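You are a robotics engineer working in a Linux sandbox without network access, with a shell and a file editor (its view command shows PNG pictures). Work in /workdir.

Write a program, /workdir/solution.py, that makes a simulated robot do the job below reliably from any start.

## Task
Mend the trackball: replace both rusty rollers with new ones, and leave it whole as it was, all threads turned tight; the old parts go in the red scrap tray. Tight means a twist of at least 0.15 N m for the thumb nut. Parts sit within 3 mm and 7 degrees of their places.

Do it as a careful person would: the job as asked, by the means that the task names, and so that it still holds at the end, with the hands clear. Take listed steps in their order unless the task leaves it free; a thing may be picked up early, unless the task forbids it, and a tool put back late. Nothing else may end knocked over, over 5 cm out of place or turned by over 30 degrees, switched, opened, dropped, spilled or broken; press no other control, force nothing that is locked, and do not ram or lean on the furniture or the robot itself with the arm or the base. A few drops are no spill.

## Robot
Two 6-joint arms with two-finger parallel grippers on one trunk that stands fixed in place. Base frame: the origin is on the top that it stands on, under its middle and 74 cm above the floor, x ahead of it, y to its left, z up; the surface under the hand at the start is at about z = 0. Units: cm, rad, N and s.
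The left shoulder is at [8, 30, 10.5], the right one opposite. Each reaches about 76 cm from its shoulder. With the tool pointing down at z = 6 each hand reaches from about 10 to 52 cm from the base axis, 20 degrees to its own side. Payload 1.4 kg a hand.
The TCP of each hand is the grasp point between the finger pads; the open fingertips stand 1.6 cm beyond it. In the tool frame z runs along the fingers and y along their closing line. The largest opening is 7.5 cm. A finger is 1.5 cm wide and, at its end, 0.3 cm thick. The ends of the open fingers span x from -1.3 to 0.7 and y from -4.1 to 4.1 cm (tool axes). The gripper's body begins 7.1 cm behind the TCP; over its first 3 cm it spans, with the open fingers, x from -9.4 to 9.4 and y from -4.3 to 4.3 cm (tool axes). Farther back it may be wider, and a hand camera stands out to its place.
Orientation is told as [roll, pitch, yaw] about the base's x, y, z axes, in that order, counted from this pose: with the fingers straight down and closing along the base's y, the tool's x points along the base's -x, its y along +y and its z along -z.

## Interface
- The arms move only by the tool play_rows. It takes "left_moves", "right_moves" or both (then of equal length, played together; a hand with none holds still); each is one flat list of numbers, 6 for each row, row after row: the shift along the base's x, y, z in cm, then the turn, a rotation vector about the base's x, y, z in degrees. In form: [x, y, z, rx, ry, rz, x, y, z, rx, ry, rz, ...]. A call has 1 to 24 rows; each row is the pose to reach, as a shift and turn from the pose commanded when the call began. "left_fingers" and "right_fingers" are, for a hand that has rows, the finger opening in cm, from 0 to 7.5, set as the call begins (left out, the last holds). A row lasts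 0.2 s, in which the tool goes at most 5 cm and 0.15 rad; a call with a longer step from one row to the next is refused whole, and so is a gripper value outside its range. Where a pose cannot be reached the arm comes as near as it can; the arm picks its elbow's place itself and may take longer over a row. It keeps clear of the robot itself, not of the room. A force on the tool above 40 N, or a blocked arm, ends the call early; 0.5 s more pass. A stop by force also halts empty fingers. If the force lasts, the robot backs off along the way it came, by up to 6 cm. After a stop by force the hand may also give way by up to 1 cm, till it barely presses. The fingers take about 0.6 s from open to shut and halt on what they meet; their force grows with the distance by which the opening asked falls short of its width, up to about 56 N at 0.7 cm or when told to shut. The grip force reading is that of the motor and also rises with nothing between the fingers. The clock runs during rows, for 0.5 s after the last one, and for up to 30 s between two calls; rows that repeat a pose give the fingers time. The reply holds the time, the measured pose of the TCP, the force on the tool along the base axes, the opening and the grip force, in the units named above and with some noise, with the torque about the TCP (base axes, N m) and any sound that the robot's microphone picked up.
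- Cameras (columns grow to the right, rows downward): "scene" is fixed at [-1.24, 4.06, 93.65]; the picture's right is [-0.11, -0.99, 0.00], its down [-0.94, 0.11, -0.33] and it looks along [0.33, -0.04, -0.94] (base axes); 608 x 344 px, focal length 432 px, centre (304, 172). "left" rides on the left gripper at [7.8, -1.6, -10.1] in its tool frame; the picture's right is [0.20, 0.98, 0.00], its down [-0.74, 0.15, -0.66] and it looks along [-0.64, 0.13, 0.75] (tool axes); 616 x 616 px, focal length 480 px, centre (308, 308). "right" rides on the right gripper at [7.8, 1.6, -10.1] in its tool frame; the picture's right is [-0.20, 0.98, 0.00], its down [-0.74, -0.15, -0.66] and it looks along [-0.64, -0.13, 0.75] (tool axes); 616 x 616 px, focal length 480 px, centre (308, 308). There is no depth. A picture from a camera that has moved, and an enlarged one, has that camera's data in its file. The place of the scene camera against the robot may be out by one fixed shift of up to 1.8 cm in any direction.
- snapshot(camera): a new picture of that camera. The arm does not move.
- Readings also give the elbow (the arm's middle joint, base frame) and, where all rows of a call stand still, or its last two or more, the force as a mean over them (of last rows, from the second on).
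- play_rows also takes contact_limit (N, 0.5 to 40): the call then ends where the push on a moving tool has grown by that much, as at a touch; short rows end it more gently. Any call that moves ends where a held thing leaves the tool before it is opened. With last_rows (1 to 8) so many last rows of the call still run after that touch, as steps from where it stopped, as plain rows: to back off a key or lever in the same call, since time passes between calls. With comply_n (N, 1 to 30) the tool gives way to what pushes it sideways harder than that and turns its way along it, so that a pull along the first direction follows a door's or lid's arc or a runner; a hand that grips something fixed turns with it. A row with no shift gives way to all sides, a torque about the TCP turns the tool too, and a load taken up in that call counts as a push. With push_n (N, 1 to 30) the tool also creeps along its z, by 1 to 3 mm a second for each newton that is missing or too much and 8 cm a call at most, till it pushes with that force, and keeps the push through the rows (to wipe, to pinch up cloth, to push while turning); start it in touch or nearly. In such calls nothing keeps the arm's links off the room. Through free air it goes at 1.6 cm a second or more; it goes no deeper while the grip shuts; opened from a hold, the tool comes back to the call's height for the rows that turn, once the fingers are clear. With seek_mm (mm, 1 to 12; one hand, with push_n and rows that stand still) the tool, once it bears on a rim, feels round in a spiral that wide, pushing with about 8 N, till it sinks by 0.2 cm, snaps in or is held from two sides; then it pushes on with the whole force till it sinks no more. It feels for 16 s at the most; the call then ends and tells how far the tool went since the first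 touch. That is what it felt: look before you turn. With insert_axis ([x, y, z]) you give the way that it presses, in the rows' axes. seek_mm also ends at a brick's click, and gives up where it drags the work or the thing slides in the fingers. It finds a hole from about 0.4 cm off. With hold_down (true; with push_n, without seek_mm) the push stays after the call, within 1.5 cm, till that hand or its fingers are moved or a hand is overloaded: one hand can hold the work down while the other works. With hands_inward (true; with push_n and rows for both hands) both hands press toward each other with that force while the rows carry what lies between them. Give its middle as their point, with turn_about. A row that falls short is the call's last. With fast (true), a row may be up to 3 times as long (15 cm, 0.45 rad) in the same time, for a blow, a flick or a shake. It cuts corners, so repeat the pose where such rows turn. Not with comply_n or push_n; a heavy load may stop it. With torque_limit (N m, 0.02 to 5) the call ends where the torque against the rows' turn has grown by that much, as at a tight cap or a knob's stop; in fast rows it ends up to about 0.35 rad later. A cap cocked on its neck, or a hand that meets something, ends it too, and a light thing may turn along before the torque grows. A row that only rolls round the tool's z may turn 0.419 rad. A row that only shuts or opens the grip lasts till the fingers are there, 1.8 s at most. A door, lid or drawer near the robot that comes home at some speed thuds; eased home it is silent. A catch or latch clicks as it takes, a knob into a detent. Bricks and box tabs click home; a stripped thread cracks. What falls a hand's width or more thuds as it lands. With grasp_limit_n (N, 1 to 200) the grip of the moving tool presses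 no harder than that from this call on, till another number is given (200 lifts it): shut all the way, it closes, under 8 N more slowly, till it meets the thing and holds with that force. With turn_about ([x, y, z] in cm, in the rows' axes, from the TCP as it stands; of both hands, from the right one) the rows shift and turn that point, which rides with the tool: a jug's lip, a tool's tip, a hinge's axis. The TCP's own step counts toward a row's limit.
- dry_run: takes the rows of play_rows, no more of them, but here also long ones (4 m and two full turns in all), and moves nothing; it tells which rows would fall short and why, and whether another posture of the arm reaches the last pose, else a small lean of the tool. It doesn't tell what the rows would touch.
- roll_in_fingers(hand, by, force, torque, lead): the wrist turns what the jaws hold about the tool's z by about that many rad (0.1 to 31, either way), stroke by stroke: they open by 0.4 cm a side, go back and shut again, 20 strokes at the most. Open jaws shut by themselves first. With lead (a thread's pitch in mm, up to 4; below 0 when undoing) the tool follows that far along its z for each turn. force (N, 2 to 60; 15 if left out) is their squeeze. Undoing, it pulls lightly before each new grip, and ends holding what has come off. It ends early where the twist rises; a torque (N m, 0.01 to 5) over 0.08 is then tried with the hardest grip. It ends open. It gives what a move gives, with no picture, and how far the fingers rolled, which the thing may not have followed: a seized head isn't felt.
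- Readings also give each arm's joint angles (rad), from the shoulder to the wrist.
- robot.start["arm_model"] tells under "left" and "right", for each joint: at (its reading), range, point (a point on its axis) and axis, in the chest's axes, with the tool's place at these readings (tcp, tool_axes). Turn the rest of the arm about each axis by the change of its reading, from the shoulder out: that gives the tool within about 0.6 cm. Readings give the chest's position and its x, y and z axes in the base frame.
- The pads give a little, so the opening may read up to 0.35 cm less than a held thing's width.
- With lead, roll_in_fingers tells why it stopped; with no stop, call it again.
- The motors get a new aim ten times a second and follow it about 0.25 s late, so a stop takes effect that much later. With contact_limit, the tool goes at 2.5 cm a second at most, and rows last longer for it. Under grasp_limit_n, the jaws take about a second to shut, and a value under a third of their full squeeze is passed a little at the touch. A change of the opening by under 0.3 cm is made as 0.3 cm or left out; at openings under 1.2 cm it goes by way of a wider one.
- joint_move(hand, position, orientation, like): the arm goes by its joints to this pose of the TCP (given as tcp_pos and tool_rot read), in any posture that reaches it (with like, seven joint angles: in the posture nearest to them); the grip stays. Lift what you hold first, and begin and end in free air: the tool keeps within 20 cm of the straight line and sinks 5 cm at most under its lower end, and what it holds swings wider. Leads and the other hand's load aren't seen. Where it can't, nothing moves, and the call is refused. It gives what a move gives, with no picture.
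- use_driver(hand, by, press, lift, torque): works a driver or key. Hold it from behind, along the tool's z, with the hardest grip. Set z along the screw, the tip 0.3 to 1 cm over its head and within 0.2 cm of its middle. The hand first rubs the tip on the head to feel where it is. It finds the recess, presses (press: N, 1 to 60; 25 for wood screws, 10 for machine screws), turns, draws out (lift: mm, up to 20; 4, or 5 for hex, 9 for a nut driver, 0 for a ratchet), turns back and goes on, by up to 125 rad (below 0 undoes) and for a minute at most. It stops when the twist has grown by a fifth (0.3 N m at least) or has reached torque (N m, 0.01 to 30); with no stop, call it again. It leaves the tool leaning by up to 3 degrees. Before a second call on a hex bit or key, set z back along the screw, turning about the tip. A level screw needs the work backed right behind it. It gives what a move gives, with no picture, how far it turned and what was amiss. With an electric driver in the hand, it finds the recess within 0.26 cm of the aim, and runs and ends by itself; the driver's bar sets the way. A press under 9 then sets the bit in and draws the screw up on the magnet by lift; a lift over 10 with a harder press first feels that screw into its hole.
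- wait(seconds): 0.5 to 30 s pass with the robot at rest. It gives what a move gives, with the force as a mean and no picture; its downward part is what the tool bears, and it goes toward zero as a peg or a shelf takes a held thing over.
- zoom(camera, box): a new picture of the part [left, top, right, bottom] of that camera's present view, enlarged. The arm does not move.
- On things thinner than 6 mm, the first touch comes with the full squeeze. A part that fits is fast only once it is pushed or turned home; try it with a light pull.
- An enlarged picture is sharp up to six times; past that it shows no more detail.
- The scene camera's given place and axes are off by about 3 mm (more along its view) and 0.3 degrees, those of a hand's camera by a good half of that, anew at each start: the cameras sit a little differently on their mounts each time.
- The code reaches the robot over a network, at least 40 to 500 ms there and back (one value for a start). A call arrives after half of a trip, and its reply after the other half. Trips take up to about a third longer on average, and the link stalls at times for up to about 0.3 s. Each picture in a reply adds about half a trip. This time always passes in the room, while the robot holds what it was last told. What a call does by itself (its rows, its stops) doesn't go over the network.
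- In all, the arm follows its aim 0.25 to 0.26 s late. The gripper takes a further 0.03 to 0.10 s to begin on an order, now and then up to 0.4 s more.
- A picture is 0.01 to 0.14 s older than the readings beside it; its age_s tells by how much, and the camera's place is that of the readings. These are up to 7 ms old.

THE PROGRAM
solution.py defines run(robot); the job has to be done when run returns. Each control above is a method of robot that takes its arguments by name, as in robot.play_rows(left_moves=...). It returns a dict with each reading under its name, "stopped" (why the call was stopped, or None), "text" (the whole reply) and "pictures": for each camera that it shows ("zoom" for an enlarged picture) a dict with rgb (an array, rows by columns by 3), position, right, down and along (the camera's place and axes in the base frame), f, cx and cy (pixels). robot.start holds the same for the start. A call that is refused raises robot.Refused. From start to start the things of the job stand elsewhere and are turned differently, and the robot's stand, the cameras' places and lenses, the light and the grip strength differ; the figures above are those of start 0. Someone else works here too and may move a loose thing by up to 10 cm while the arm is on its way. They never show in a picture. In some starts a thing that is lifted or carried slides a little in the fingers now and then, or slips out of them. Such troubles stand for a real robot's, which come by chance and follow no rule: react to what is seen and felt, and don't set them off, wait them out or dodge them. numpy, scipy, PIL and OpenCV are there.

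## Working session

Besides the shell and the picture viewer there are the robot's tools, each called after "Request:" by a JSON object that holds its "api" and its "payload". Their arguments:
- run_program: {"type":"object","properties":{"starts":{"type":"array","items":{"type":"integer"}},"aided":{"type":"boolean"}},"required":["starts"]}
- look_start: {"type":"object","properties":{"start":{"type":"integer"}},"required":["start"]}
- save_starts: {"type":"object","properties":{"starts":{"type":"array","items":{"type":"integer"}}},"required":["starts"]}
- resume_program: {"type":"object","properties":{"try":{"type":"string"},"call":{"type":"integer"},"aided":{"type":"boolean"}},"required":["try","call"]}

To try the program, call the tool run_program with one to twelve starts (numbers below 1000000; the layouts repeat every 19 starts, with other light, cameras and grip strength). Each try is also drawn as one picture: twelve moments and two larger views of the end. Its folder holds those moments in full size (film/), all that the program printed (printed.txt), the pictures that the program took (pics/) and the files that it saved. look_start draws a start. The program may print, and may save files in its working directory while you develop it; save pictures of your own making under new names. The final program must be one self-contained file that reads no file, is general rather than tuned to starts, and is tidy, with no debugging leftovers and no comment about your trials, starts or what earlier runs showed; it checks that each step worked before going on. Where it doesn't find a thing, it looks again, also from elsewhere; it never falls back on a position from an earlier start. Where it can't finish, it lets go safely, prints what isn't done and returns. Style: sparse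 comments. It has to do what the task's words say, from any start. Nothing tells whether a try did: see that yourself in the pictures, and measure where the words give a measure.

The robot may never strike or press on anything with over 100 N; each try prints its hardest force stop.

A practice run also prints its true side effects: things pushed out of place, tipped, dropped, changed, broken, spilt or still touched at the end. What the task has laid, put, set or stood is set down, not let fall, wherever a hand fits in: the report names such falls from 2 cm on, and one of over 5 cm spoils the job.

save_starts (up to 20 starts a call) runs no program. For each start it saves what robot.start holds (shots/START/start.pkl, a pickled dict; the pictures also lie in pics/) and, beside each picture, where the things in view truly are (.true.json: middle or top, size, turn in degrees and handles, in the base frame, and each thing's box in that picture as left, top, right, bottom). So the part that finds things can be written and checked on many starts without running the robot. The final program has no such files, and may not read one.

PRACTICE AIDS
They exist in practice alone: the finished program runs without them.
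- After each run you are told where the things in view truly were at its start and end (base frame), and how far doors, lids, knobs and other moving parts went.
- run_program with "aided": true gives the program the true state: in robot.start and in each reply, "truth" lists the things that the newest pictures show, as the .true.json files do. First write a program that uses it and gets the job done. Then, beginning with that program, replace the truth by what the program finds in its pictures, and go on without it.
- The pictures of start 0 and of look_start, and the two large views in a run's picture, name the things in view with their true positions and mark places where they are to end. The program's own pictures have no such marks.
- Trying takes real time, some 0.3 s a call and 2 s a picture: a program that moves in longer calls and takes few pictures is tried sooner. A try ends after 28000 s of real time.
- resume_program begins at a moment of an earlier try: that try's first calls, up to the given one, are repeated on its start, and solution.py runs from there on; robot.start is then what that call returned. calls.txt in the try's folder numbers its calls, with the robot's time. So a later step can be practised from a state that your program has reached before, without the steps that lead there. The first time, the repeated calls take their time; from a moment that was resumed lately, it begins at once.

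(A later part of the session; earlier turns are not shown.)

```bash
cd /workdir; ls runs/055_start300 runs/055_start307; ls runs/055_start307/pics | wc -l; head -c 1500 runs/055_start307/calls.txt; echo; grep -n -i "stop" runs/055_start307/calls.txt | head; cat harness.py; cat exp.py
```

```text
runs/055_start300:
calls.txt
film
film.png
pics
printed.txt
solution.py

runs/055_start307:
calls.txt
film
film.png
pics
printed.txt
solution.py
608
1 2.2 s play_rows
2 4.6 s play_rows
3 8.8 s play_rows
4 8.9 s snapshot
5 12.1 s play_rows
6 12.1 s snapshot
7 16.1 s play_rows
8 16.1 s snapshot
9 20.2 s play_rows
10 20.2 s snapshot
11 25.0 s play_rows
12 25.1 s zoom
13 25.2 s zoom
14 25.3 s zoom
15 25.4 s zoom
16 25.6 s zoom
17 25.7 s zoom
18 25.8 s zoom
19 25.9 s zoom
20 26.1 s zoom
21 46.2 s play_rows
22 46.3 s snapshot
23 49.8 s play_rows
24 49.9 s snapshot
25 54.1 s play_rows
26 54.1 s snapshot
27 57.5 s play_rows
28 57.6 s snapshot
29 61.5 s play_rows
30 61.5 s snapshot
31 64.7 s play_rows
32 69.5 s play_rows
33 69.6 s snapshot
34 76.2 s play_rows
35 80.8 s play_rows
36 80.9 s snapshot
37 82.4 s play_rows
38 83.2 s play_rows
39 84.2 s play_rows
40 86.0 s play_rows
41 86.1 s snapshot
42 87.3 s play_rows
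43 88.1 s play_rows
44 88.9 s play_rows
45 91.5 s play_rows
46 94.1 s play_rows
47 94.2 s snapshot
48 95.5 s play_rows
49 96.4 s play_rows
50 99.0 s play_rows
51 101.5 s play_rows
52 101.6 s snapshot
53 103.0 s play_rows
54 103.7 s play_rows
55 104.5 s play_rows
56 107.1 s play_rows
57 109.7 s play_rows
58 109.8 s snapshot
59 111.1 s play_rows
60 111.9 s play_rows
61 112.7 s play_rows
62 115.4 s play_rows
63 118.0 s play_rows
64 118.1 s snapshot
65 119.4 s play_rows
66 120.2 s play_rows
67 123.0 s play_rows
68 125.5 s play_rows
69 125.6 s snapshot
70 126.2 s snapshot
71 128.0 s play_rows
72 129.1 s play_rows
73 134.0 s play_rows
74 134.1 s snapshot
75 136.4 s play_rows
76 136.5 s snapshot
77 138.5 s play_rows
78 138.6 s 
import pickle, numpy as np, cv2, os, sys, time, io, functools
import job, dv
np.set_printoptions(precision=2,suppress=True,linewidth=170)
class Rec:
    """Wraps the robot: counts calls, keeps replies."""
    def __init__(s,robot,n=0):
        s.r=robot; s.start=robot.start; s.Refused=robot.Refused; s.n=n; s.log=[]; s.t=0
    def __getattr__(s,name):
        f=getattr(s.r,name)
        def call(**kw):
            s.n+=1
            r=f(**kw); s.t=r.get('time',s.t)
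            s.log.append((s.n,name,kw,{k:v for k,v in r.items() if k!='pictures'}))
            ex=[l for l in r['text'].split('\n') if not l.startswith(('left_','right_','chest','time','stops so far')) and 'allow a turn' not in l]
            if name not in('snapshot','zoom') and (ex or r['stopped']): say('!!',name,r['stopped'],' | '.join(ex)[:300])
            return r
        return call
REC=[None]; LOG=[None]
def say(*a):
    if LOG[0] is None: LOG[0]=open('trace.txt','a',buffering=1)
    print('#%d'%(REC[0].n if REC[0] else 0),*a,file=LOG[0])
def named():
    out={}
    for k,v in vars(job).items():
        if isinstance(v,job.Part): out[k]=v; out[k+'.shape']=v.shape
        elif isinstance(v,job.Shape): out[k]=v
    for k in ('CRADLES','INSIDE'):
        for i,x in enumerate(getattr(job,k)): out['%s%d'%(k,i)]=x[0]
    out['IDLER0']=job.IDLER[0]
    return out
class P(pickle.Pickler):
    def persistent_id(s,o):
        if isinstance(o,Rec): return 'robot'
        if isinstance(o,(job.Part,job.Shape)):
            for k,v in named().items():
                if v is o: return k
class U(pickle.Unpickler):
    def persistent_load(s,k): return REC[0] if k=='robot' else named()[k]
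def dump(o,path): P(open(path,'wb')).dump(o)
def load(path): return U(open(path,'rb')).load()
SEQ=[0]
def keep(tag,**things):
    def strip(v):
        if isinstance(v,job.View):
            return dict(view=1,png=cv2.imencode('.png',v.rgb)[1],f=v.f,middle=v.middle,pose=v.pose.copy(),free=cv2.imencode('.png',v.free)[1],screens=[(s,M) for s,M,_ in v.screens.items])
        if isinstance(v,(list,tuple)): return [strip(x) for x in v]
        return v
    dump({k:strip(v) for k,v in things.items()},'k%04d_%s.pkl'%(REC[0].n,tag))
def unstrip(v):
    if isinstance(v,dict) and 'png' in v:
        P=v['pose']; w=job.View(dict(rgb=cv2.imdecode(v['png'],-1),f=v['f'],cx=v['middle'][0]+.5,cy=v['middle'][1]+.5,position=P[:3,3],right=P[:3,0],down=P[:3,1],along=P[:3,2]))
        w.free=cv2.imdecode(v['free'],-1); w.screens=job.Group(v['screens']); return w
    if isinstance(v,list): return [unstrip(x) for x in v]
    return v
def fetch(path): return {k:unstrip(v) for k,v in load(path).items()}
def checkpoint(name,state):
    dump((REC[0].n,state),'cp_%s.pkl'%name); say('CHECKPOINT',name,'t=%.0f'%REC[0].t)
def restore(path,robot):
    REC[0]=Rec(robot); REC[0].start=dict(robot.start,pictures=robot.snapshot(camera='scene')['pictures']) if robot else None; n,state=load(path); REC[0].n=n; [t.__dict__.setdefault('fallen',False) for t in state[1].things]; return state
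D=np.r_[1,1,1,57.3,57.3,57.3]
def fmt(v): return '['+' '.join('%.2f'%x if i<3 else '%.1f'%x for i,x in enumerate(v))+']'
def where(M): return '(%.2f %.2f %.2f y%.0f)'%(*M[:3,3],np.degrees(job.heading(M[:3,0])))
def tool(M): return '(%.2f %.2f %.2f y%.0f l%.0f)'%(*M[:3,3],np.degrees(job.wrap(job.facing(M))),np.degrees(np.arccos(min(1,-M[2,2]))))
def ft(a): return 'F%s T%s w%.2f g%.0f'%(a.reply[a.hand+'_wrist_force'],a.reply[a.hand+'_ft_torque'],a.width,a.reply[a.hand+'_gripper_force'])
LAST={}
def hook(cls,name):
    def deco(g):
        f=getattr(cls,name)
        @functools.wraps(f)
        def w(*a,**k): return g(f,*a,**k)
        setattr(cls,name,w)
    return deco
def instrument():
    J,A=job.Job,job.Arm
    @hook(A,'sight')
    def _(f,a,view,shape,*r):
        t=a.tool; o=f(a,view,shape,*r); LAST['sight']=(LAST.get('sight','')+' ar ' if r[0] else 'case ')+('%.2f/%d'%(o.quality,o.count)+fmt(job.gap(a.tool,t)*D) if o else '-'); LAST['view']=view; return o
    @hook(A,'settle')
    def _(f,a,goal,*r):
        n=REC[0].n; e0=job.gap(goal,a.tool); o=f(a,goal,*r); say('   settle z%.2f'%goal[2,3],fmt(e0[:3]),'->',fmt(o*D),'n%d'%(REC[0].n-n),ft(a)); return o
    @hook(A,'grip')
    def _(f,a,*r):
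        o=f(a,*r); say('   grip',r,tool(a.tool),ft(a)); return o
    @hook(J,'travel')
    def _(f,j,*r):
        t=REC[0].t; f(j,*r); say('  travel',j.arm.hand,tool(j.arm.tool),'%.1fs'%(REC[0].t-t))
    @hook(J,'peer')
    def _(f,j,*r,**k):
        v=f(j,*r,**k); say('  peer',r,LAST.get('sight') if v else None)
        if v: keep('peer',view=v,items=j.case()+job.AROUND)
        return v
    @hook(J,'spot')
    def _(f,j,view,t):
        t0=time.process_time(); o=f(j,view,t); say('  spot',t.part.name,o and ('%.2f/%.2f'%(o.quality,o.share),where(o.pose)),'%.1fs'%(time.process_time()-t0))
        SEQ[0]+=1; keep('spot%03d'%SEQ[0],view=view,items=[(t.part.shape,o.pose)] if o else []); return o
    @hook(job,'detect')
    def _(f,view,part,*r):
        o=f(view,part,*r)
        if part is job.WHOLE:
            say('  board',[('%.2f/%.2f'%(x.quality,x.share),fmt(job.gap(x.pose,job.HERE)*D)) for x in o]); keep('board',view=view,items=[(job.Group([(job.BASE,job.HERE),(job.COVER.shape,job.HERE)]),x.pose) for x in o[:1]])
        return o
    @hook(J,'scene_views')
    def _(f,j):
        t0=time.process_time(); o=f(j); P=job.View(j.robot.start['pictures']['scene']).pose
        say('  scene shift',fmt(job.gap(o[0].pose,j.arm.stand@P)*D),'origin in base',job.inv(j.arm.stand)[:3,3],'by scene',(P@job.inv(o[0].pose))[:3,3],'%.1fs'%(time.process_time()-t0)); return o
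    @hook(J,'locate')
    def _(f,j,t,*r):
        M=t.pose; o=None
        try: o=f(j,t,*r); return o
        finally:
            say('  locate',t.part.name,o and '%.2f/%.2f'%(o.quality,o.share),o and fmt(job.gap(o.pose,M)*D),where(t.pose),'seated'*t.seated,LAST['sight'])
            keep('locate',view=LAST['view'],items=[(t.part.shape,o.pose if o else M)]+j.case(t)+job.AROUND)
    @hook(J,'check_load')
    def _(f,j,*r,**k):
        H=j.held; o=None; t=j.load
        try: o=f(j,*r,**k); return o
        finally:
            say('  load',t.part.name,o and '%.2f/%.2f'%(o.quality,o.share),fmt(job.gap(j.held,H)*D),where(t.pose),'w%.2f'%j.arm.width,LAST['sight'])
            keep('load',view=LAST['view'],items=[(t.part.shape,t.pose)]+j.case(t)+job.AROUND)
    @hook(J,'gauge')
    def _(f,j,t):
        z=t.pose[2,3]-job.LID_Z; o=None
        try: o=f(j,t); return o
        finally:
            say('  gauge %.3f ->'%z,o and '%.3f'%o,LAST['sight']); keep('gauge',view=LAST['view'],items=[(t.part.shape,t.pose)]+j.case(t)+job.AROUND)
    @hook(J,'wind')
    def _(f,j,nut,held,end,*r,**k):
        o=f(j,nut,held,end,*r,**k)
        if (r or k) and k.get('opening',0)<3: say('   wind %.2f'%o,fmt(job.gap(j.arm.tool@held,nut.pose@job.flat(0,0,0,end))*D),ft(j.arm))
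        return o
    @hook(J,'stud_from_hand')
    def _(f,j,nut):
        o=f(j,nut); say('   stud',o,tool(j.arm.tool),ft(j.arm)); return o
    @hook(J,'twist_home')
    def _(f,j,*r):
        n=len(REC[0].log); o=f(j,*r); say('   twist_home',o,[l[3][j.arm.hand+'_ft_torque'][2] for l in REC[0].log[n:]],tool(j.arm.tool),ft(j.arm)); return o
    @hook(J,'recover')
    def _(f,j,**k):
        say('RECOVER',k); f(j,**k)
    def pr(*a): say('MISHAP',*a); print('#%d'%REC[0].n,*a)
    job.print=pr
def drive(robot,resume=None,until=None,after=None):
    instrument(); t0=time.time()
    if isinstance(resume,list):
        def when(p):
            d,c=p.split('/'); return [float(l.split('t=')[1]) for l in open('/workdir/runs/%s/trace.txt'%d) if 'CHECKPOINT '+c[3:-4]+' ' in l][0]
        resume=min(resume,key=lambda p:abs(when(p)-robot.start['time'])); print(resume)
    if resume: k0,j=restore('/workdir/runs/'+resume,robot)
    else: REC[0]=Rec(robot); j=job.Job(REC[0]); k0=0
    try:
        for k,(name,step,*things) in enumerate(j.steps()):
            if k<k0: continue
            checkpoint('%02d'%k,(k,j))
            if k==until: break
            say('STEP',k,name)
            if not j.attempt(step,*things): print('GAVE UP',name); say('GAVE UP'); break
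        else: checkpoint('%02d'%(k+1),(k+1,j))
        if after: after(j)
        elif until is None: j.attempt(j.stand_clear)
    except Exception:
        import traceback; print(traceback.format_exc()[-300:]); say(traceback.format_exc())
    print('end step',k,'calls',REC[0].n,'sim %.0f wall %.0f cpu %.0f'%(REC[0].t,time.time()-t0,time.process_time()))
    pickle.dump(REC[0].log,open('log.pkl','wb'))
from harness import *
from job import *
def survey(j):
    say('FOUND',[(t.part.name,apply(inv(j.arm.stand),t.pose[:3,3])) for t in j.new+[j.tray]])
    for t in j.new+[j.tray]:
        j.attempt(lambda:(j.hunt(t),j.inspect(t)))
    print([np.round(apply(inv(j.arms[0].stand),t.pose[:3,3]),1).tolist() for t in j.new+[j.tray]])

def dropper(plans):
    """plans: part name -> fraction of the way at which it is let fall (once)."""
    orig=Arm.follow; trav=Job.travel; st={'on':None}
    def travel(j,*r):
        if j.load and j.load.part.name in plans and not st.get('done'):
            st['on']=plans[j.load.part.name]
        try: trav(j,*r)
        finally: st['on']=None
    def follow(a,path,learn=True,**o):
        if st['on'] is None: return orig(a,path,learn,**o)
        P=np.array([a.true(q)[0][:3,3] for q in path]); s=np.r_[0,np.cumsum(norm(np.diff(P[:,:2],axis=0),axis=1))]
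        if s[-1]<5: return orig(a,path,learn,**o)
        k=int(np.searchsorted(s,st['on']*s[-1])); st['on']=None; st['done']=True
        orig(a,path[:k],False); w=a.width
        say('DROP at',tool(a.tool))
        a.send([a.aim+(path[k]-path[k-1])*0.5*(i+1) for i in range(3)],w+0.7)
        a.send([a.aim]*4,0)
        return False
    Arm.follow=follow; Job.travel=travel
def droptest(robot,cases):
    def when(p):
        d,c=p.split('/'); return [float(l.split('t=')[1]) for l in open('/workdir/runs/%s/trace.txt'%d) if 'CHECKPOINT '+c[3:-4]+' ' in l][0]
    p=min(cases,key=lambda p:abs(when(p)-robot.start['time']))
    dropper(cases[p][0]); drive(robot,resume=p,until=cases[p][1])
def overtwist(j):
    nut=j.nuts[1]; held,low,high=j.reach_nut(nut,0.2); j.wind_back(nut,held,high); j.arm.grip(0); out=[]
    for yaw in np.arange(high-0.08,high-2,-0.08):
        j.wind(nut,held,yaw); out.append(j.arm.reply[j.arm.hand+'_ft_torque'][2])
    print(out,j.arm.reply['text'][-200:]); j.arm.grip(0); j.arm.grip(3.7); j.draw_back(); j.rest()
def nutdrop(robot):
    rng=np.random.default_rng(int(abs(robot.start['left_tcp_pos'][0]*1e3+robot.start['right_tcp_pos'][2]*1e5)))
    f=rng.uniform(0.15,0.9); dropper({'thumb nut':f})
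    def after(j):
        r=robot.snapshot(camera=j.arm.hand); r2=robot.snapshot(camera='scene')
        print('f %.2f'%f,{(tuple(t['centre']),t['tilt']) for t in r['truth']+r2['truth'] if t['name']=='thumb nut'},where(j.nuts[1].pose),j.nuts[1].lost)
    drive(robot,until=7,after=after)
def nutdrop_full(robot):
    rng=np.random.default_rng(int(abs(robot.start['left_tcp_pos'][0]*1e3+robot.start['right_tcp_pos'][2]*1e5)))
    f=rng.uniform(0.15,0.9); dropper({'thumb nut':f})
    drive(robot)
def rebuild(robot,start,xy):
    """a Job at a later moment of a try that has no checkpoints"""
    instrument(); rec=REC[0]=Rec(robot); rec.start=pickle.load(open('/workdir/shots/%d/start.pkl'%start,'rb'))
    j=Job(rec); r=robot.play_rows(right_moves=[0,0,2,0,0,0,0,0,4,0,0,0],contact_limit=0.5); print('stopped',r['stopped'])
    for a in j.arms:
        a.find_mount(rec.start['pictures'][a.hand]); a.aim=np.array(r[a.hand+'_joint angles'])[JOINTS]; a.q=a.aim.copy(); a.note(r); a.aim=a.q.copy(); a.base=flat(-xy[0],-xy[1])
    return j
def state200(robot):
    j=rebuild(robot,200,(36.3,7.6)); W=lambda x,y:(x-36.3,y-7.6)
    j.cover.seen_at(COVER.lying(*W(34.2,23.6))); j.ball.seen_at(BALL_REST); j.tray.seen_at(TRAY.lying(*W(44.8,-15.4),np.pi/2))
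    j.nuts[0].seen_at(NUT.lying(*W(24.3,13.5))); j.nuts[1].seen_at(flat(*W(32.8,-1.2),1.4)@NUT.lies[1][0])
    j.rusty[0].seen_at(RUSTY.lying(*W(45.4,-18.7),0,1.7)); j.rusty[1].seen_at(RUSTY.lying(*W(45.4,-13.2),0,1.7))
    j.new[0].seen_at(SEATS[0]); j.new[1].pose=NEW.lying(*W(22.5,6.1))
    j.arm=j.arms[1]; j.arms[0].parked=j.arms[0].parked; j.use(j.arms[0]); j.use(j.arms[1])
    return j
def trunk(robot):
    j=state200(robot); checkpoint('13',(13,j))
    for p,tw,h in (((-24,-16),0,14),((-22,-8),0.8,10),((-22,-8),1.5,16),((-26,-14),0.6,18)):
        v=j.peer(np.array(p,float),tw,h)
        if v: keep('trunk',view=v,stand=j.arm.stand,items=[])
    j.attempt(j.inspect,j.new[1]); print(where(j.new[1].pose), j.plan(j.new[1],j.spots(j.new[1])))
```

View /workdir/runs/055_start307/film.png

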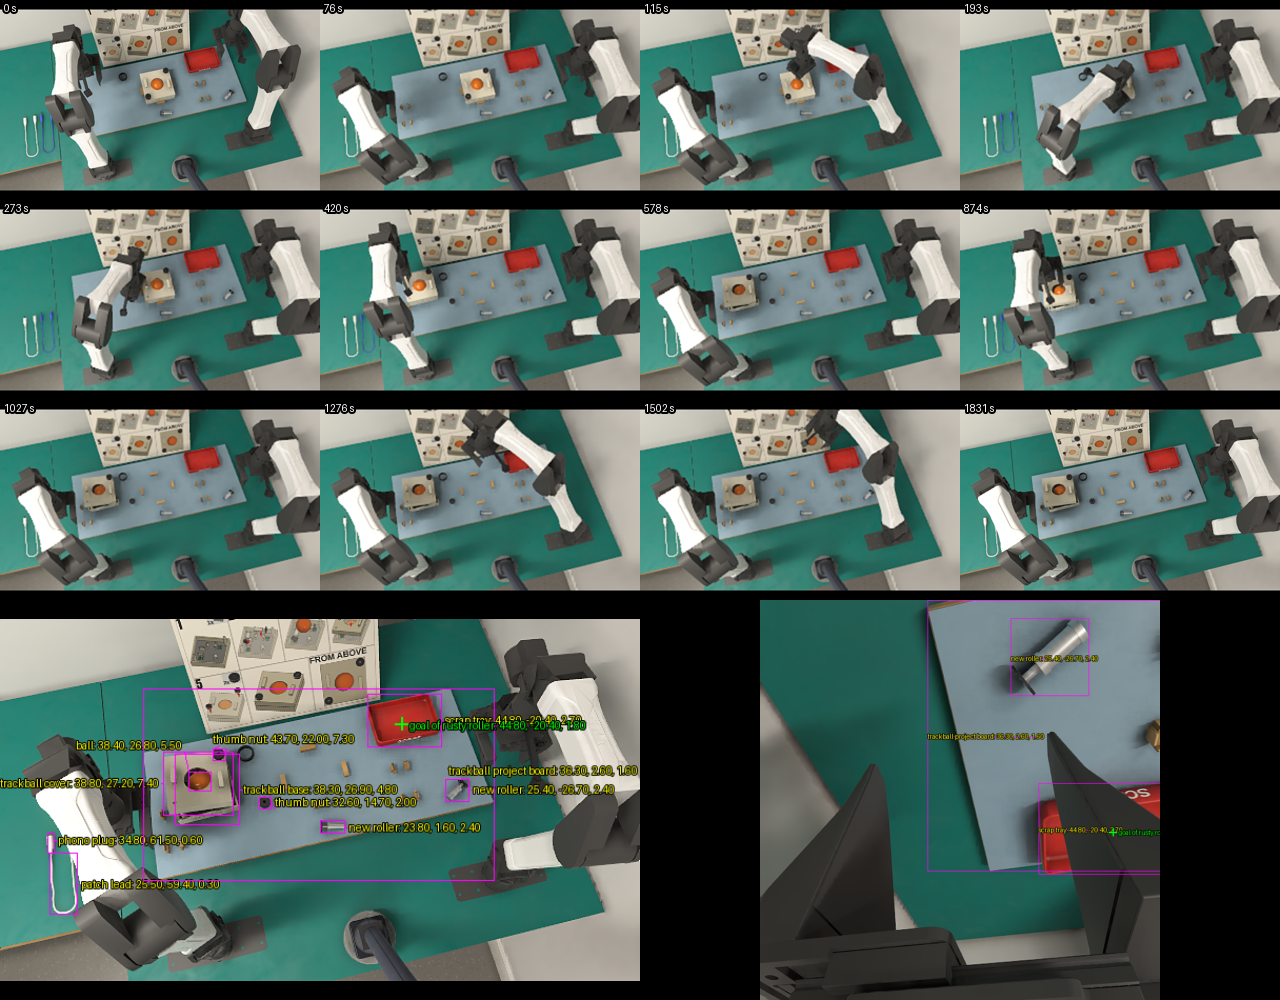

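View /workdir/runs/055_start300/film.png

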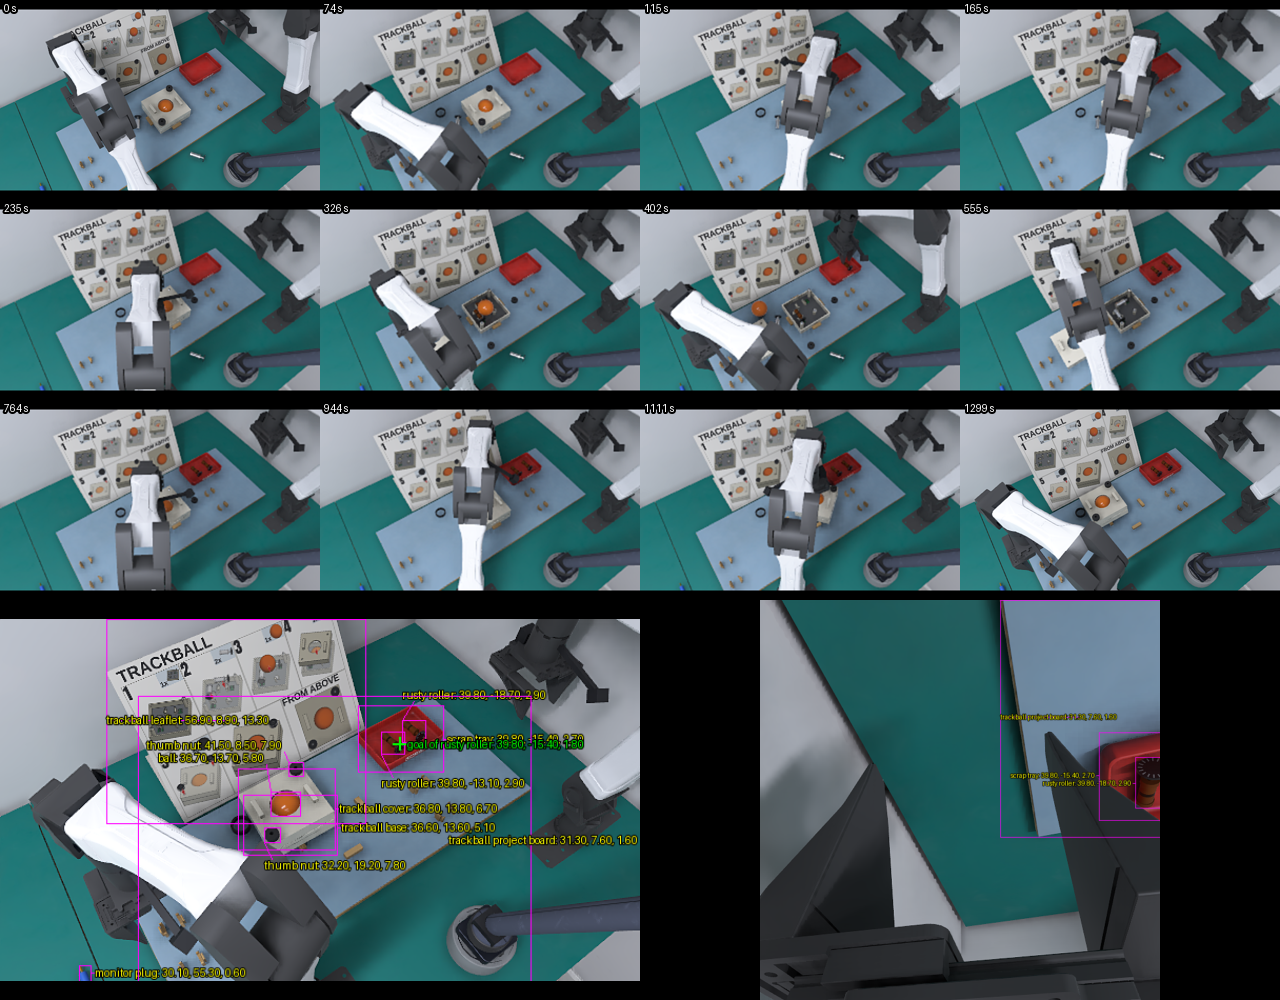

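```bash
cd /workdir; cat mont.py; sed -n 66,135p runs/055_start307/calls.txt | tr '\n' ';'; echo; ls runs/055_start307/pics | grep png | head -120 | tr '\n' ' '
```

```text
import sys
from PIL import Image, ImageDraw
# usage: mont.py out cols width files...
out,cols,w=sys.argv[1],int(sys.argv[2]),int(sys.argv[3]); fs=sys.argv[4:]
ims=[Image.open(f).convert('RGB') for f in fs]
ims=[im.resize((w,int(im.height*w/im.width)),Image.LANCZOS) for im in ims]
rows=[ims[i:i+cols] for i in range(0,len(ims),cols)]
H=sum(max(i.height for i in r) for r in rows)
M=Image.new('RGB',(w*cols,H)); y=0; k=0; D=ImageDraw.Draw(M)
for r in rows:
    for j,im in enumerate(r):
        M.paste(im,(j*w,y)); D.text((j*w+3,y+2),fs[k].split('/')[-1][:-4],fill=(255,255,0)); k+=1
    y+=max(i.height for i in r)
M.save(out)
66 120.2 s play_rows;67 123.0 s play_rows;68 125.5 s play_rows;69 125.6 s snapshot;70 126.2 s snapshot;71 128.0 s play_rows;72 129.1 s play_rows;73 134.0 s play_rows;74 134.1 s snapshot;75 136.4 s play_rows;76 136.5 s snapshot;77 138.5 s play_rows;78 138.6 s snapshot;79 140.1 s play_rows;80 140.9 s play_rows;81 141.7 s play_rows;82 142.5 s play_rows;83 143.3 s play_rows;84 144.0 s play_rows;85 145.0 s play_rows;86 146.2 s play_rows;87 147.4 s play_rows;88 147.5 s snapshot;89 152.8 s play_rows;90 152.9 s snapshot;91 158.7 s play_rows;92 160.1 s play_rows;93 161.5 s play_rows;94 161.6 s snapshot;95 166.1 s play_rows;96 171.3 s play_rows;97 171.3 s snapshot;98 173.3 s play_rows;99 174.2 s play_rows;100 176.2 s play_rows;101 176.3 s snapshot;102 177.6 s play_rows;103 178.4 s play_rows;104 181.4 s play_rows;105 184.4 s play_rows;106 184.5 s snapshot;107 185.7 s play_rows;108 186.5 s play_rows;109 189.5 s play_rows;110 192.5 s play_rows;111 192.6 s snapshot;112 193.8 s play_rows;113 196.8 s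 play_rows;114 199.8 s play_rows;115 199.9 s snapshot;116 201.2 s play_rows;117 204.2 s play_rows;118 207.2 s play_rows;119 207.3 s snapshot;120 208.6 s play_rows;121 211.6 s play_rows;122 214.6 s play_rows;123 214.6 s snapshot;124 215.9 s play_rows;125 218.9 s play_rows;126 221.9 s play_rows;127 222.0 s snapshot;128 223.2 s play_rows;129 226.2 s play_rows;130 229.2 s play_rows;131 229.2 s snapshot;132 230.5 s play_rows;133 231.3 s play_rows;134 234.4 s play_rows;135 234.4 s snapshot;
000_left.png 000_right.png 000_scene.png 005_left.png 007_left.png 010_left.png 012_left.png 015_zoom.png 016_zoom.png 017_zoom.png 018_zoom.png 019_zoom.png 020_zoom.png 021_zoom.png 022_zoom.png 023_zoom.png 026_right.png 028_right.png 031_right.png 033_right.png 036_right.png 040_left.png 044_right.png 050_right.png 058_right.png 064_right.png 071_right.png 078_right.png 084_right.png 085_right.png 090_right.png 092_right.png 094_right.png 105_right.png 108_right.png 113_right.png 117_left.png 121_left.png 127_left.png 133_left.png 137_left.png 142_left.png 146_left.png 151_left.png 156_left.png 160_left.png 166_left.png 172_left.png 178_left.png 184_left.png 188_left.png 190_left.png 194_left.png 197_left.png 201_left.png 203_left.png 205_left.png 210_left.png 216_left.png 218_left.png 223_left.png 228_left.png 231_left.png 233_left.png 236_zoom.png 237_zoom.png 238_zoom.png 239_zoom.png 240_zoom.png 241_zoom.png 242_zoom.png 243_zoom.png 244_zoom.png 246_left.png 249_left.png 251_left.png 253_left.png 259_left.png 261_left.png 266_left.png 271_left.png 273_left.png 276_left.png 278_zoom.png 279_zoom.png 280_zoom.png 281_zoom.png 282_zoom.png 283_zoom.png 284_zoom.png 285_zoom.png 286_zoom.png 288_left.png 291_left.png 294_left.png 296_left.png 305_left.png 307_left.png 312_left.png 317_left.png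 319_left.png 323_left.png 325_zoom.png 326_zoom.png 327_zoom.png 328_zoom.png 329_zoom.png 330_zoom.png 331_zoom.png 332_zoom.png 333_zoom.png 336_left.png 338_left.png 340_left.png 342_left.png 351_left.png 353_left.png 358_left.png 363_left.png 365_left.png 
```

```bash
cd /workdir; sed -n 520,960p job.py
```

```text
                self.maps[0].append((255 * e / (e + 0.2)).astype(np.uint8) * self.free)
        if spread not in self.maps:
            disc = cv2.getStructuringElement(cv2.MORPH_RECT, (2 * (spread // 2) + 1,) * 2)
            self.maps[spread] = np.array([cv2.blur(cv2.dilate(m, disc), disc.shape) for m in self.maps[0]])
        return self.maps[spread]

    def scores(self, E, poses, spread):
        """How well the edge points E lie on the picture's edges, for each of many poses."""
        C = inv(self.pose) @ poses
        Q = E[:, :3] @ C[:, :3, :3].transpose(0, 2, 1) + C[:, None, :3, 3]
        uv = self.pixels(Q)
        t = self.pixels(Q + 0.01 * E[:, 3:6] @ C[:, :3, :3].transpose(0, 2, 1)) - uv
        way = np.rint(np.arctan2(-t[..., 0], t[..., 1]) * 12 / np.pi).astype(int) % 12
        i = np.clip(np.rint(uv), 0, self.size - 1).astype(int)
        return np.where(self.shows(uv), self.edge_maps(spread)[way, i[..., 1], i[..., 0]] / 255, 0.15).mean(1)

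    def offsets(self, uv, n, reach):
        """For each point, how far along n the best edge lies, and its strength from 0 to 1."""
        d = np.arange(-reach - 1, reach + 1.01, 0.5)
        line = uv[:, None] + n[:, None] * d[:, None]
        t = (n[:, ::-1] * (1, -1))[:, None]
        colour = sum(sample(self.tone, line + k * t) for k in (-1.5, 0, 1.5)) / 3
        g = norm(colour[:, 2:] - colour[:, :-2], axis=2)
        mid, d = g[:, 1:-1], d[2:-2]
        peak = (mid >= g[:, :-2]) & (mid > g[:, 2:])
        strength = np.maximum(mid - 0.05, 0) / (mid + 0.15) * peak
        k = np.argmax(strength * np.exp(-0.5 * (d / (0.7 * reach)) ** 2), 1)
        rows = np.arange(len(uv))
        a, b, c = g[rows, k], g[rows, k + 1], g[rows, k + 2]
        return d[k] + 0.25 * np.clip((a - c) / np.minimum(a - 2 * b + c, -1e-6), -1, 1), strength[rows, k]


class Fit:
    """A shape's pose near a guess. The columns of `slack` are its likely errors: shifts and turns.

    quality: how well its edges agree with the views; weakest: the same for the worst direction of edge.
    """

    def __init__(self, views, shape, guess, slack):
        self.views, self.shape, self.guess = views, shape, guess
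        self.slack = np.diag(slack) if np.ndim(slack) == 1 else slack
        self.u, self.quality = np.zeros(self.slack.shape[1]), 0.0

    @property
    def pose(self):
        return nudge(self.guess, self.slack @ self.u)

    def poses(self, U):
        D = U @ self.slack.T
        out = np.tile(self.guess, (len(U), 1, 1))
        out[:, :3, :3] = Rotation.from_rotvec(D[:, 3:]).as_matrix() @ self.guess[:3, :3]
        out[:, :3, 3] += D[:, :3]
        return out

    def rows(self, view, E):
        """Pixels and normals of the edge points, and how they move along these with each column."""
        uv, n = view.normals(E, self.pose)
        moved = self.poses(self.u + 1e-3 * np.eye(len(self.u)))
        return uv, n, np.array([((view.project(apply(M, E[:, :3])) - uv) * n).sum(1) for M in moved]).T * 1e3

    def search(self, tries=4):
        """Annealed random search, then a fine fit from several of its best ends."""
        rng, count, size = np.random.default_rng(0), 1500, len(self.u)
        edges = [view.edges(self.shape, self.guess) for view in self.views]
        edges = [(v, E[::len(E) // 150 + 1]) for v, E in zip(self.views, edges) if len(E) > 8]
        if not edges:
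            return self.refine()
        J = np.vstack([self.rows(v, E)[2] for v, E in edges])
        H = J.T @ J / len(J)
        U = rng.standard_normal((2 * count, size))
        U[0] = 0
        for spread in [s for s in (24, 16, 12, 8, 6) if s < 1.2 * np.sqrt(np.trace(H))] + [4, 2]:
            step = np.linalg.cholesky(inv(H * size / (0.6 * spread) ** 2 + 4 * np.eye(size)))
            for _ in range(2):
                score = np.mean([v.scores(E, self.poses(U), spread) for v, E in edges], 0) - 0.003 * (U * U).sum(1)
                best = self.distinct(U[np.argsort(-score)[:300]], H, 0.4 * spread, 40)
                U = np.vstack([best, np.repeat(best, count // len(best), 0)])
                U[len(best):] += rng.standard_normal((len(U) - len(best), size)) @ step.T
        ends = []
        for self.u in list(self.distinct(best, H, 3.0, tries)) + [np.zeros(size)]:
            self.refine((4, 3, 2))
            ends.append((self.quality - 0.003 * self.u @ self.u, self.u))
        self.u = max(ends, key=lambda e: e[0])[1]
        return self.refine((2, 2))

    @staticmethod
    def distinct(U, H, apart, count):
        kept = []
        while len(U) and len(kept) < count:
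            kept.append(U[0])
            U = U[np.einsum("ij,jk,ik->i", U - U[0], H, U - U[0]) > apart ** 2]
        return np.array(kept)

    def refine(self, reaches=(8, 6, 4, 3, 2, 2)):
        self.quality, self.count, self.covariance = 0.0, 0, self.slack @ self.slack.T
        for reach in reaches:
            found = []
            for view in self.views:
                E = view.edges(self.shape, self.pose)
                if len(E):
                    uv, n, moves = self.rows(view, E)
                    found.append((moves, n, *view.offsets(uv, n, reach)))
            if sum(len(each[0]) for each in found) < 10:
                self.quality = 0.0
                break
            J, n, d, w = map(np.concatenate, zip(*found))
            du = np.zeros(len(self.u))
            for width in (reach, 0.6 * reach, 0.4 * reach, 0.4 * reach):
                # neighbouring points err together, so each counts for little
                k = 0.2 * w / (1 + ((d - J @ du) / width) ** 2) ** 2
                A = J.T @ (J * k[:, None]) + np.eye(len(du))
                du = np.linalg.solve(A, J.T @ (k * d) - self.u)
            self.u = self.u + du
            w = w * np.exp(-0.5 * ((d - J @ du) / 1.2) ** 2)
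            self.quality, self.count = w.mean(), len(w)
            self.weakest = np.linalg.eigvals(inv(n.T @ n + 1e-6 * np.eye(2)) @ (n.T * w) @ n).real.min()
            self.covariance = self.slack @ inv(A) @ self.slack.T
        return self


def painted(view, part, pose):
    """How well the worst of a part's colours agrees with the view."""
    shares = []
    for colour, P in part.paints.items():
        P = apply(pose, P[~part.shape.hides(apply(inv(pose), view.pose[:3, 3]), P)])
        P = P[view.sees(P)]
        if len(P) > 2:
            shares.append(view.share(colour, P))
    return min(shares, default=0.0)


def match(view, part, guess, slack, least=0.4, sure=0.66, wide=True):
    """A fit of the part near a guess, if its edges agree with the view and, the less sure they are, its colours."""
    fit = Fit([view], part.shape, guess, slack)
    fit = fit.search() if wide else fit.refine((5, 4, 3, 2, 2))
    fit.share = view.shown(part.shape, fit.pose)
    colour = painted(view, part, fit.pose)
    if part in LOOKALIKE and painted(view, LOOKALIKE[part], fit.pose) > colour + 0.2:
        return None
    wanted = np.interp(fit.quality, (sure - 0.1, sure), (0.6, 0.4), right=0)
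    return fit if fit.quality > least and fit.share > 0.25 and colour >= wanted else None


def hunches(view, part, rest, yaws, height, allowed, most=5):
    """Likely poses of a part that rests in a given way anywhere in a view, the best first."""
    uv = np.argwhere((view.mask(next(iter(part.paints))) & (view.free > 0))[::2, ::2])[:, ::-1] * 2
    eye, lift = view.pose[:3, 3], apply(rest, part.key)[2]
    P = np.vstack([view.on_plane(uv, lift + height(view.on_plane(uv, lift + z))[:, None]) for z in (BOARD_Z, LID_Z)])
    P = P[allowed(P)]
    P = P[np.unique(np.rint(P / part.grain), axis=0, return_index=True)[1]]
    blocks, found = np.unique(P[:, :2] // max(8, norm(eye) / 5), axis=0, return_inverse=True)[1].ravel(), []
    for Q in (P[blocks == k] for k in np.unique(blocks)):
        spread = int(np.clip(0.6 * part.grain * view.f / norm(Q[0] - eye) + 1, 1, 8)) * 2
        for yaw in yaws:
            poses = np.tile(spun(Z, yaw) @ rest, (len(Q), 1, 1))
            poses[:, :3, 3] = Q - poses[0, :3, :3] @ part.key
            own = apply(inv(poses.mean(0)), eye)
            colour = np.ones(len(Q))
            for name, points in part.paints.items():
                points = points[~part.shape.hides(own, points)]
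                if len(points):
                    colour *= view.share(name, points @ poses[0, :3, :3].T + poses[:, None, :3, 3])
            if colour.max() > 0.4:
                E, poses, colour = part.shape.edges(own), poses[colour > 0.4], colour[colour > 0.4]
                score = view.scores(E[::len(E) // 90 + 1], poses, spread) * np.sqrt(colour)
                found += [(score[k], poses[k]) for k in np.argsort(-score)[:2] if score[k] > 0.25]
    kept = []
    for _, M in sorted(found, key=lambda f: -f[0]):
        if len(kept) < most and all(norm(gap(M, N) * (1, 1, 1, 3, 3, 3)) > 4 * part.grain for N in kept):
            kept.append(M)
    return kept


def detect(view, part, height, allowed):
    """Fits of the part anywhere in a view."""
    turns = np.array([0.4, 0.4, 0.35]) / (1 + 5 * part.grain)
    fits = [match(view, part, M, part.slack(M, (0.6, 0.6, 0.6), turns), sure=1 if part is NUT else 0.66)
            for lie in part.lies for level in hunches(view, part, *lie, height, allowed)
            for M in part.propped(level, height)]
    return [fit for fit in fits if fit]


# ---------------------------------------------------------------- arms

JOINTS = [0, 1, 3, 4, 5, 6]
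FRICTION = np.array([4.0, 10.0, 6.0, 4.5, 5.0, 4.5]) * 1e-3
BENT = 0.35
PARKED = {"left": (25, 40, 10), "right": (25, -33, 10)}
PLAY = np.array([2.0, 4.0, 3.0, 3.0, 3.0, 3.0]) * 1e-3


def read_tool(reply, hand):
    return frame(reply[hand + "_tcp_pos"], Rotation.from_euler("xyz", reply[hand + "_tool_rot"]).as_matrix() @ DOWN)


def lever(r):
    """Turns a shift and turn about one point into those about a point r from it."""
    A = np.eye(6)
    A[:3, 3:] = np.cross(np.eye(3), r).T
    return A


def blend(a, b, step=0.12):
    n = int(np.abs((b - a) * (1.4, 1.4, 1.2, 1, 1, 0.9)).max() / step) + 1
    return [a + (b - a) * (k + 1) / n for k in range(n)]


def root(covariance):
    value, axes = np.linalg.eigh(covariance)
    return axes * np.sqrt(np.maximum(value, 1e-12))


class Arm:
    """One arm, commanded in the trackball's frame. A filter learns from pictures how its readings err."""

    def __init__(self, robot, hand, pair):
        self.robot, self.hand, self.pair, self.reply = robot, hand, pair, robot.start
        model, chest = robot.start["arm_model"][hand], robot.start
        body = frame(chest["chest position"], np.array(chest["chest axes"]).T)
        self.zero, self.range = np.array(model["at"])[JOINTS], np.array(model["range"])[JOINTS]
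        self.points = apply(body, model["point"])[JOINTS]
        self.axes = unit(np.array(model["axis"])[JOINTS] @ body[:3, :3].T)
        self.home = body @ frame(model["tcp"], Rotation.from_matrix(np.array(model["tool_axes"]).T).as_matrix())
        self.q = self.invert(read_tool(robot.start, hand), self.zero, self.read)
        self.aim = self.q.copy()
        self.lag = np.array([-FRICTION, FRICTION])
        self.stated_mount = inv(read_tool(robot.start, hand)) @ View(robot.start["pictures"][hand]).pose
        self.mount, self.base, self.calibrated = self.stated_mount, np.eye(4), False
        # errors: lasting joint offsets, passing ones, the stand's place, the camera's mount, the case's play
        self.error = np.zeros(27)
        self.doubt = np.diag(np.r_[0.025, 0.025, 0.03, 0.04, 0.05, 0.05, PLAY,
                                   2.0, 2.0, 0.2, 0.003, 0.003, 0.05, [0.06] * 3, [0.003] * 3, 0.04, 0.04, 0.004] ** 2)
        self.parked = self.above(frame(PARKED[hand], pointing(0)), 5)

    @property
    def width(self):
        return self.reply[self.hand + "_width"]

    @property
    def stand(self):
        return nudge(self.base, self.error[12:18])

    @property
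    def shoulder(self):
        return apply(self.stand, self.points[0])

    def chain(self, q):
        M, axes, points = np.eye(4), [], []
        for axis, point, angle in zip(self.axes, self.points, q - self.zero):
            axes.append(M[:3, :3] @ axis), points.append(apply(M, point))
            R = turn(axis * angle)
            M = M @ frame(point - R @ point, R)
        return M @ self.home, axes, points

    def joints(self, q):
        return apply(self.stand, self.chain(q)[2])

    def elbow_room(self, q):
        return WALL[0].distance(self.joints(q)[2:3])[0] - 5.5

    def read(self, q):
        """The tool's pose as the motors tell it, and its Jacobian."""
        M, axes, points = self.chain(q)
        return M, np.vstack([np.cross(axes, M[:3, 3] - points).T, np.transpose(axes)])

    def true(self, q):
        M, J = self.read(q + self.error[:6] + self.error[6:12])
        B = self.stand
        return B @ M, np.vstack([B[:3, :3] @ J[:3], B[:3, :3] @ J[3:]])

    @property
    def tool(self):
        return self.true(self.q)[0]

    @property
    def lens(self):
        return nudge(self.mount, self.error[18:24])

    @staticmethod
    def invert(goal, q, model):
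        weight = np.array([1, 1, 1, 20, 20, 20])
        for _ in range(30):
            M, J = model(q)
            e, J = gap(goal, M) * weight, J * weight[:, None]
            if norm(e) < 2e-3:
                return q
            step = np.linalg.solve(J.T @ J + 0.3 * np.eye(6), J.T @ e)
            q = q + step * min(1, 0.4 / np.abs(step).max())
        return None

    def solve(self, goal, margin=0.025):
        """Joint angles that bring the tool to the goal, or None."""
        B = inv(self.stand) @ goal
        out = heading(B[:3, 3] - self.points[0])
        q = self.zero.copy()
        q[0] += out * self.axes[0, 2]
        q[5] += wrap(heading(B[:3, 1]) - np.pi / 2 - out) * self.axes[5, 2]
        q = self.invert(goal, q, self.true)
        if q is None or self.elbow_room(q) < 2.5 or self.bend(q) < BENT:
            return None
        return q if np.all(self.limited(q, margin) == q) else None

    def misread(self, q):
        """By how much the real angles exceed the readings, which err in the tool's lean far more than in its place."""
        offsets = self.error[:6]
        shift = self.home[:3, 3] - self.chain(self.zero + np.r_[0, 0, 0, offsets[3:]])[0][:3, 3]
        return offsets + np.linalg.lstsq(self.read(q + offsets)[1], np.r_[shift, 0, 0, 0], rcond=1e-4)[0]

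    def bend(self, q):
        return q[2] + min(self.misread(q)[2] + 0.06, 0)

    def limited(self, q, margin):
        """The nearest angles that keep off the joints' stops, both as read and really."""
        off = self.misread(q)
        off -= np.clip(off, -0.035, 0.035)
        low, high = self.range.T
        return np.clip(q, low + margin - np.minimum(off, 0), high - margin - np.maximum(off, 0))

    def outward(self, point):
        return heading(np.asarray(point[:2]) - self.shoulder[:2])

    def yaw_at(self, place):
        """The way the hand faces, counted within half a turn of the way to a place."""
        out = self.outward(place[:3, 3])
        return out + wrap(facing(self.tool) - out)

    def upright(self, point, yaw):
        """The tool's pose at a point, leant outward little more than the wrist needs, or None."""
        for lean in range(4, 41, 2):
            M = frame(point, pointing(yaw, rad(lean), self.outward(point)))
            if self.solve(M, 0.08) is not None:
                return M

    def note(self, reply):
        self.reply = reply
        self.moved_to(self.invert(read_tool(reply, self.hand), self.aim, self.read))
        return reply

    def moved_to(self, q):
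        keep = np.ones(27)
        keep[6:12] = np.exp(-norm((q - self.q) * (1, 1, 1, 1, 1, 0.3)) / 0.25)
        self.error *= keep
        self.doubt *= np.outer(keep, keep)
        self.doubt[6:12, 6:12] += np.diag(PLAY ** 2 * (1 - keep[6:12] ** 2))
        self.q = q

    def send(self, aims, opening=None, **options):
        """Plays joint aims as rows, split where a step is too long."""
        poses, last, stride = [], self.aim, 3 if options.get("fast") else 1
        for aim in aims:
            d = gap(self.read(aim)[0], self.read(last)[0])
            n = int(max(norm(d[:3]) / 4.8, norm(d[3:]) / 0.147) / stride) + 1
            poses += [last + (aim - last) * (k + 1) / n for k in range(n)]
            last = aim
        if opening is not None:
            options[self.hand + "_fingers"] = float(np.clip(opening, 0, 7.5))
        for k in range(0, len(poses), 24):
            origin = self.read(self.aim)[0]
            rows = np.array([gap(self.read(q)[0], origin) for q in poses[k:k + 24]])
            rows[:, 3:] = np.degrees(rows[:, 3:])
            reply = self.robot.play_rows(**{self.hand + "_moves": rows.ravel().tolist()}, **options)
            self.aim = poses[k:k + 24][-1]
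            self.note(reply)
            if reply["stopped"] or "out of reach" in reply["text"]:
                # a stop takes both hands' commands back to where they are
                for arm in self.pair if reply["stopped"] else [self]:
                    arm.note(reply)
                    arm.aim = arm.q.copy()
                return False
        return True

    def ahead(self, way):
        return np.where(way > 0, self.lag[1], np.where(way < 0, self.lag[0], self.lag.mean(0)))

    def follow(self, path, learn=True, **options):
        """Leads the joints along a path, with each aim ahead by what friction takes."""
        steps = np.diff([self.q] + list(path), axis=0)
        aims, way = [], np.zeros(6)
        for q, step in zip(path, steps):
            way = np.where(np.abs(step) > 3e-4, np.sign(step), way)
            aims.append(q + self.ahead(way))
        done = self.send(aims, **options)
        if done and learn:
            for j in np.flatnonzero(np.abs(steps.sum(0)) > 0.015):
                side = int(way[j] > 0)
                self.lag[side, j] += 0.3 * np.clip(self.aim[j] - self.q[j] - self.lag[side, j], -0.006, 0.006)
        return done

    def leant(self, M, q, margin):
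        """Angles near q that bring the tool to a pose, leant outward as far as the arm needs it."""
        across, lean = flat(0, 0, 0, self.outward(M[:3, 3]))[:3, 1], 0.0
        while lean < 1.2:
            found = self.invert(nudge(M, np.r_[0, 0, 0, -lean * across]), q, self.true)
            if found is None or self.bend(found) < min(BENT, self.bend(q) - 0.01):
                lean += 0.04
                continue
            allowed = self.limited(found, margin)
            if found[3] - allowed[3] < 0.003:
                return allowed
            lean += 0.4 * (found[3] - allowed[3])
        raise Mishap("a place is out of the arm's reach")

    def line(self, goal, step=2.0):
        start = self.tool
        d = gap(goal, start)
        n = int(max(norm(d[:3]) / step, norm(d[3:]) / 0.13)) + 1
        path = [self.q]
        for k in range(n):
            path.append(self.leant(nudge(start, d * (k + 1) / n), path[-1], 0.012))
        return path[1:]

    def slide(self, goal, step=2.0, **options):
        return self.follow(self.line(goal, step), **options)

    def lifted(self, q, height):
        """The same posture with the tool at least so high."""
        M = self.true(q)[0]
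        return self.leant(raised(M, max(height - M[2, 3], 0)), q, 0.02)

    def above(self, goal, height):
        q = self.solve(goal, 0.0)
        if q is None:
            raise Mishap("a place is out of the arm's reach")
        return self.lifted(q, goal[2, 3] + height)

    def settle(self, goal, within=0.04, tries=10):
        """Trims the tool's place, mostly with the wrist, whose friction leaves the finest steps."""
        goal, push = self.true(self.leant(goal, self.q, 0.012))[0], np.zeros(6)
        for count in range(tries):
            M, J = self.true(self.q)
            e = gap(goal, M)
            if norm(e[:3] * (1, 1, 0.3)) < within + 0.001 * count ** 2 and norm(e[3:]) < 0.02 or norm(e[:3]) > 1.2:
                break
            weight = np.array([1, 1, 0.3, 2, 2, 2])
            free = np.ones(6, bool)
            for _ in range(2):
                step = np.zeros(6)
                step[free] = np.linalg.lstsq(J[:, free] * weight[:, None], e * weight, rcond=None)[0]
                free &= np.abs(step) > (0.003, 0.005, 0.004, 0, 0, 0.005)
            way = np.sign(step) * (np.abs(step) > 8e-4)
            push = np.clip(np.where(way == np.sign(push), push + 0.7 * step, 1e-6 * way), -0.025, 0.025)
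```

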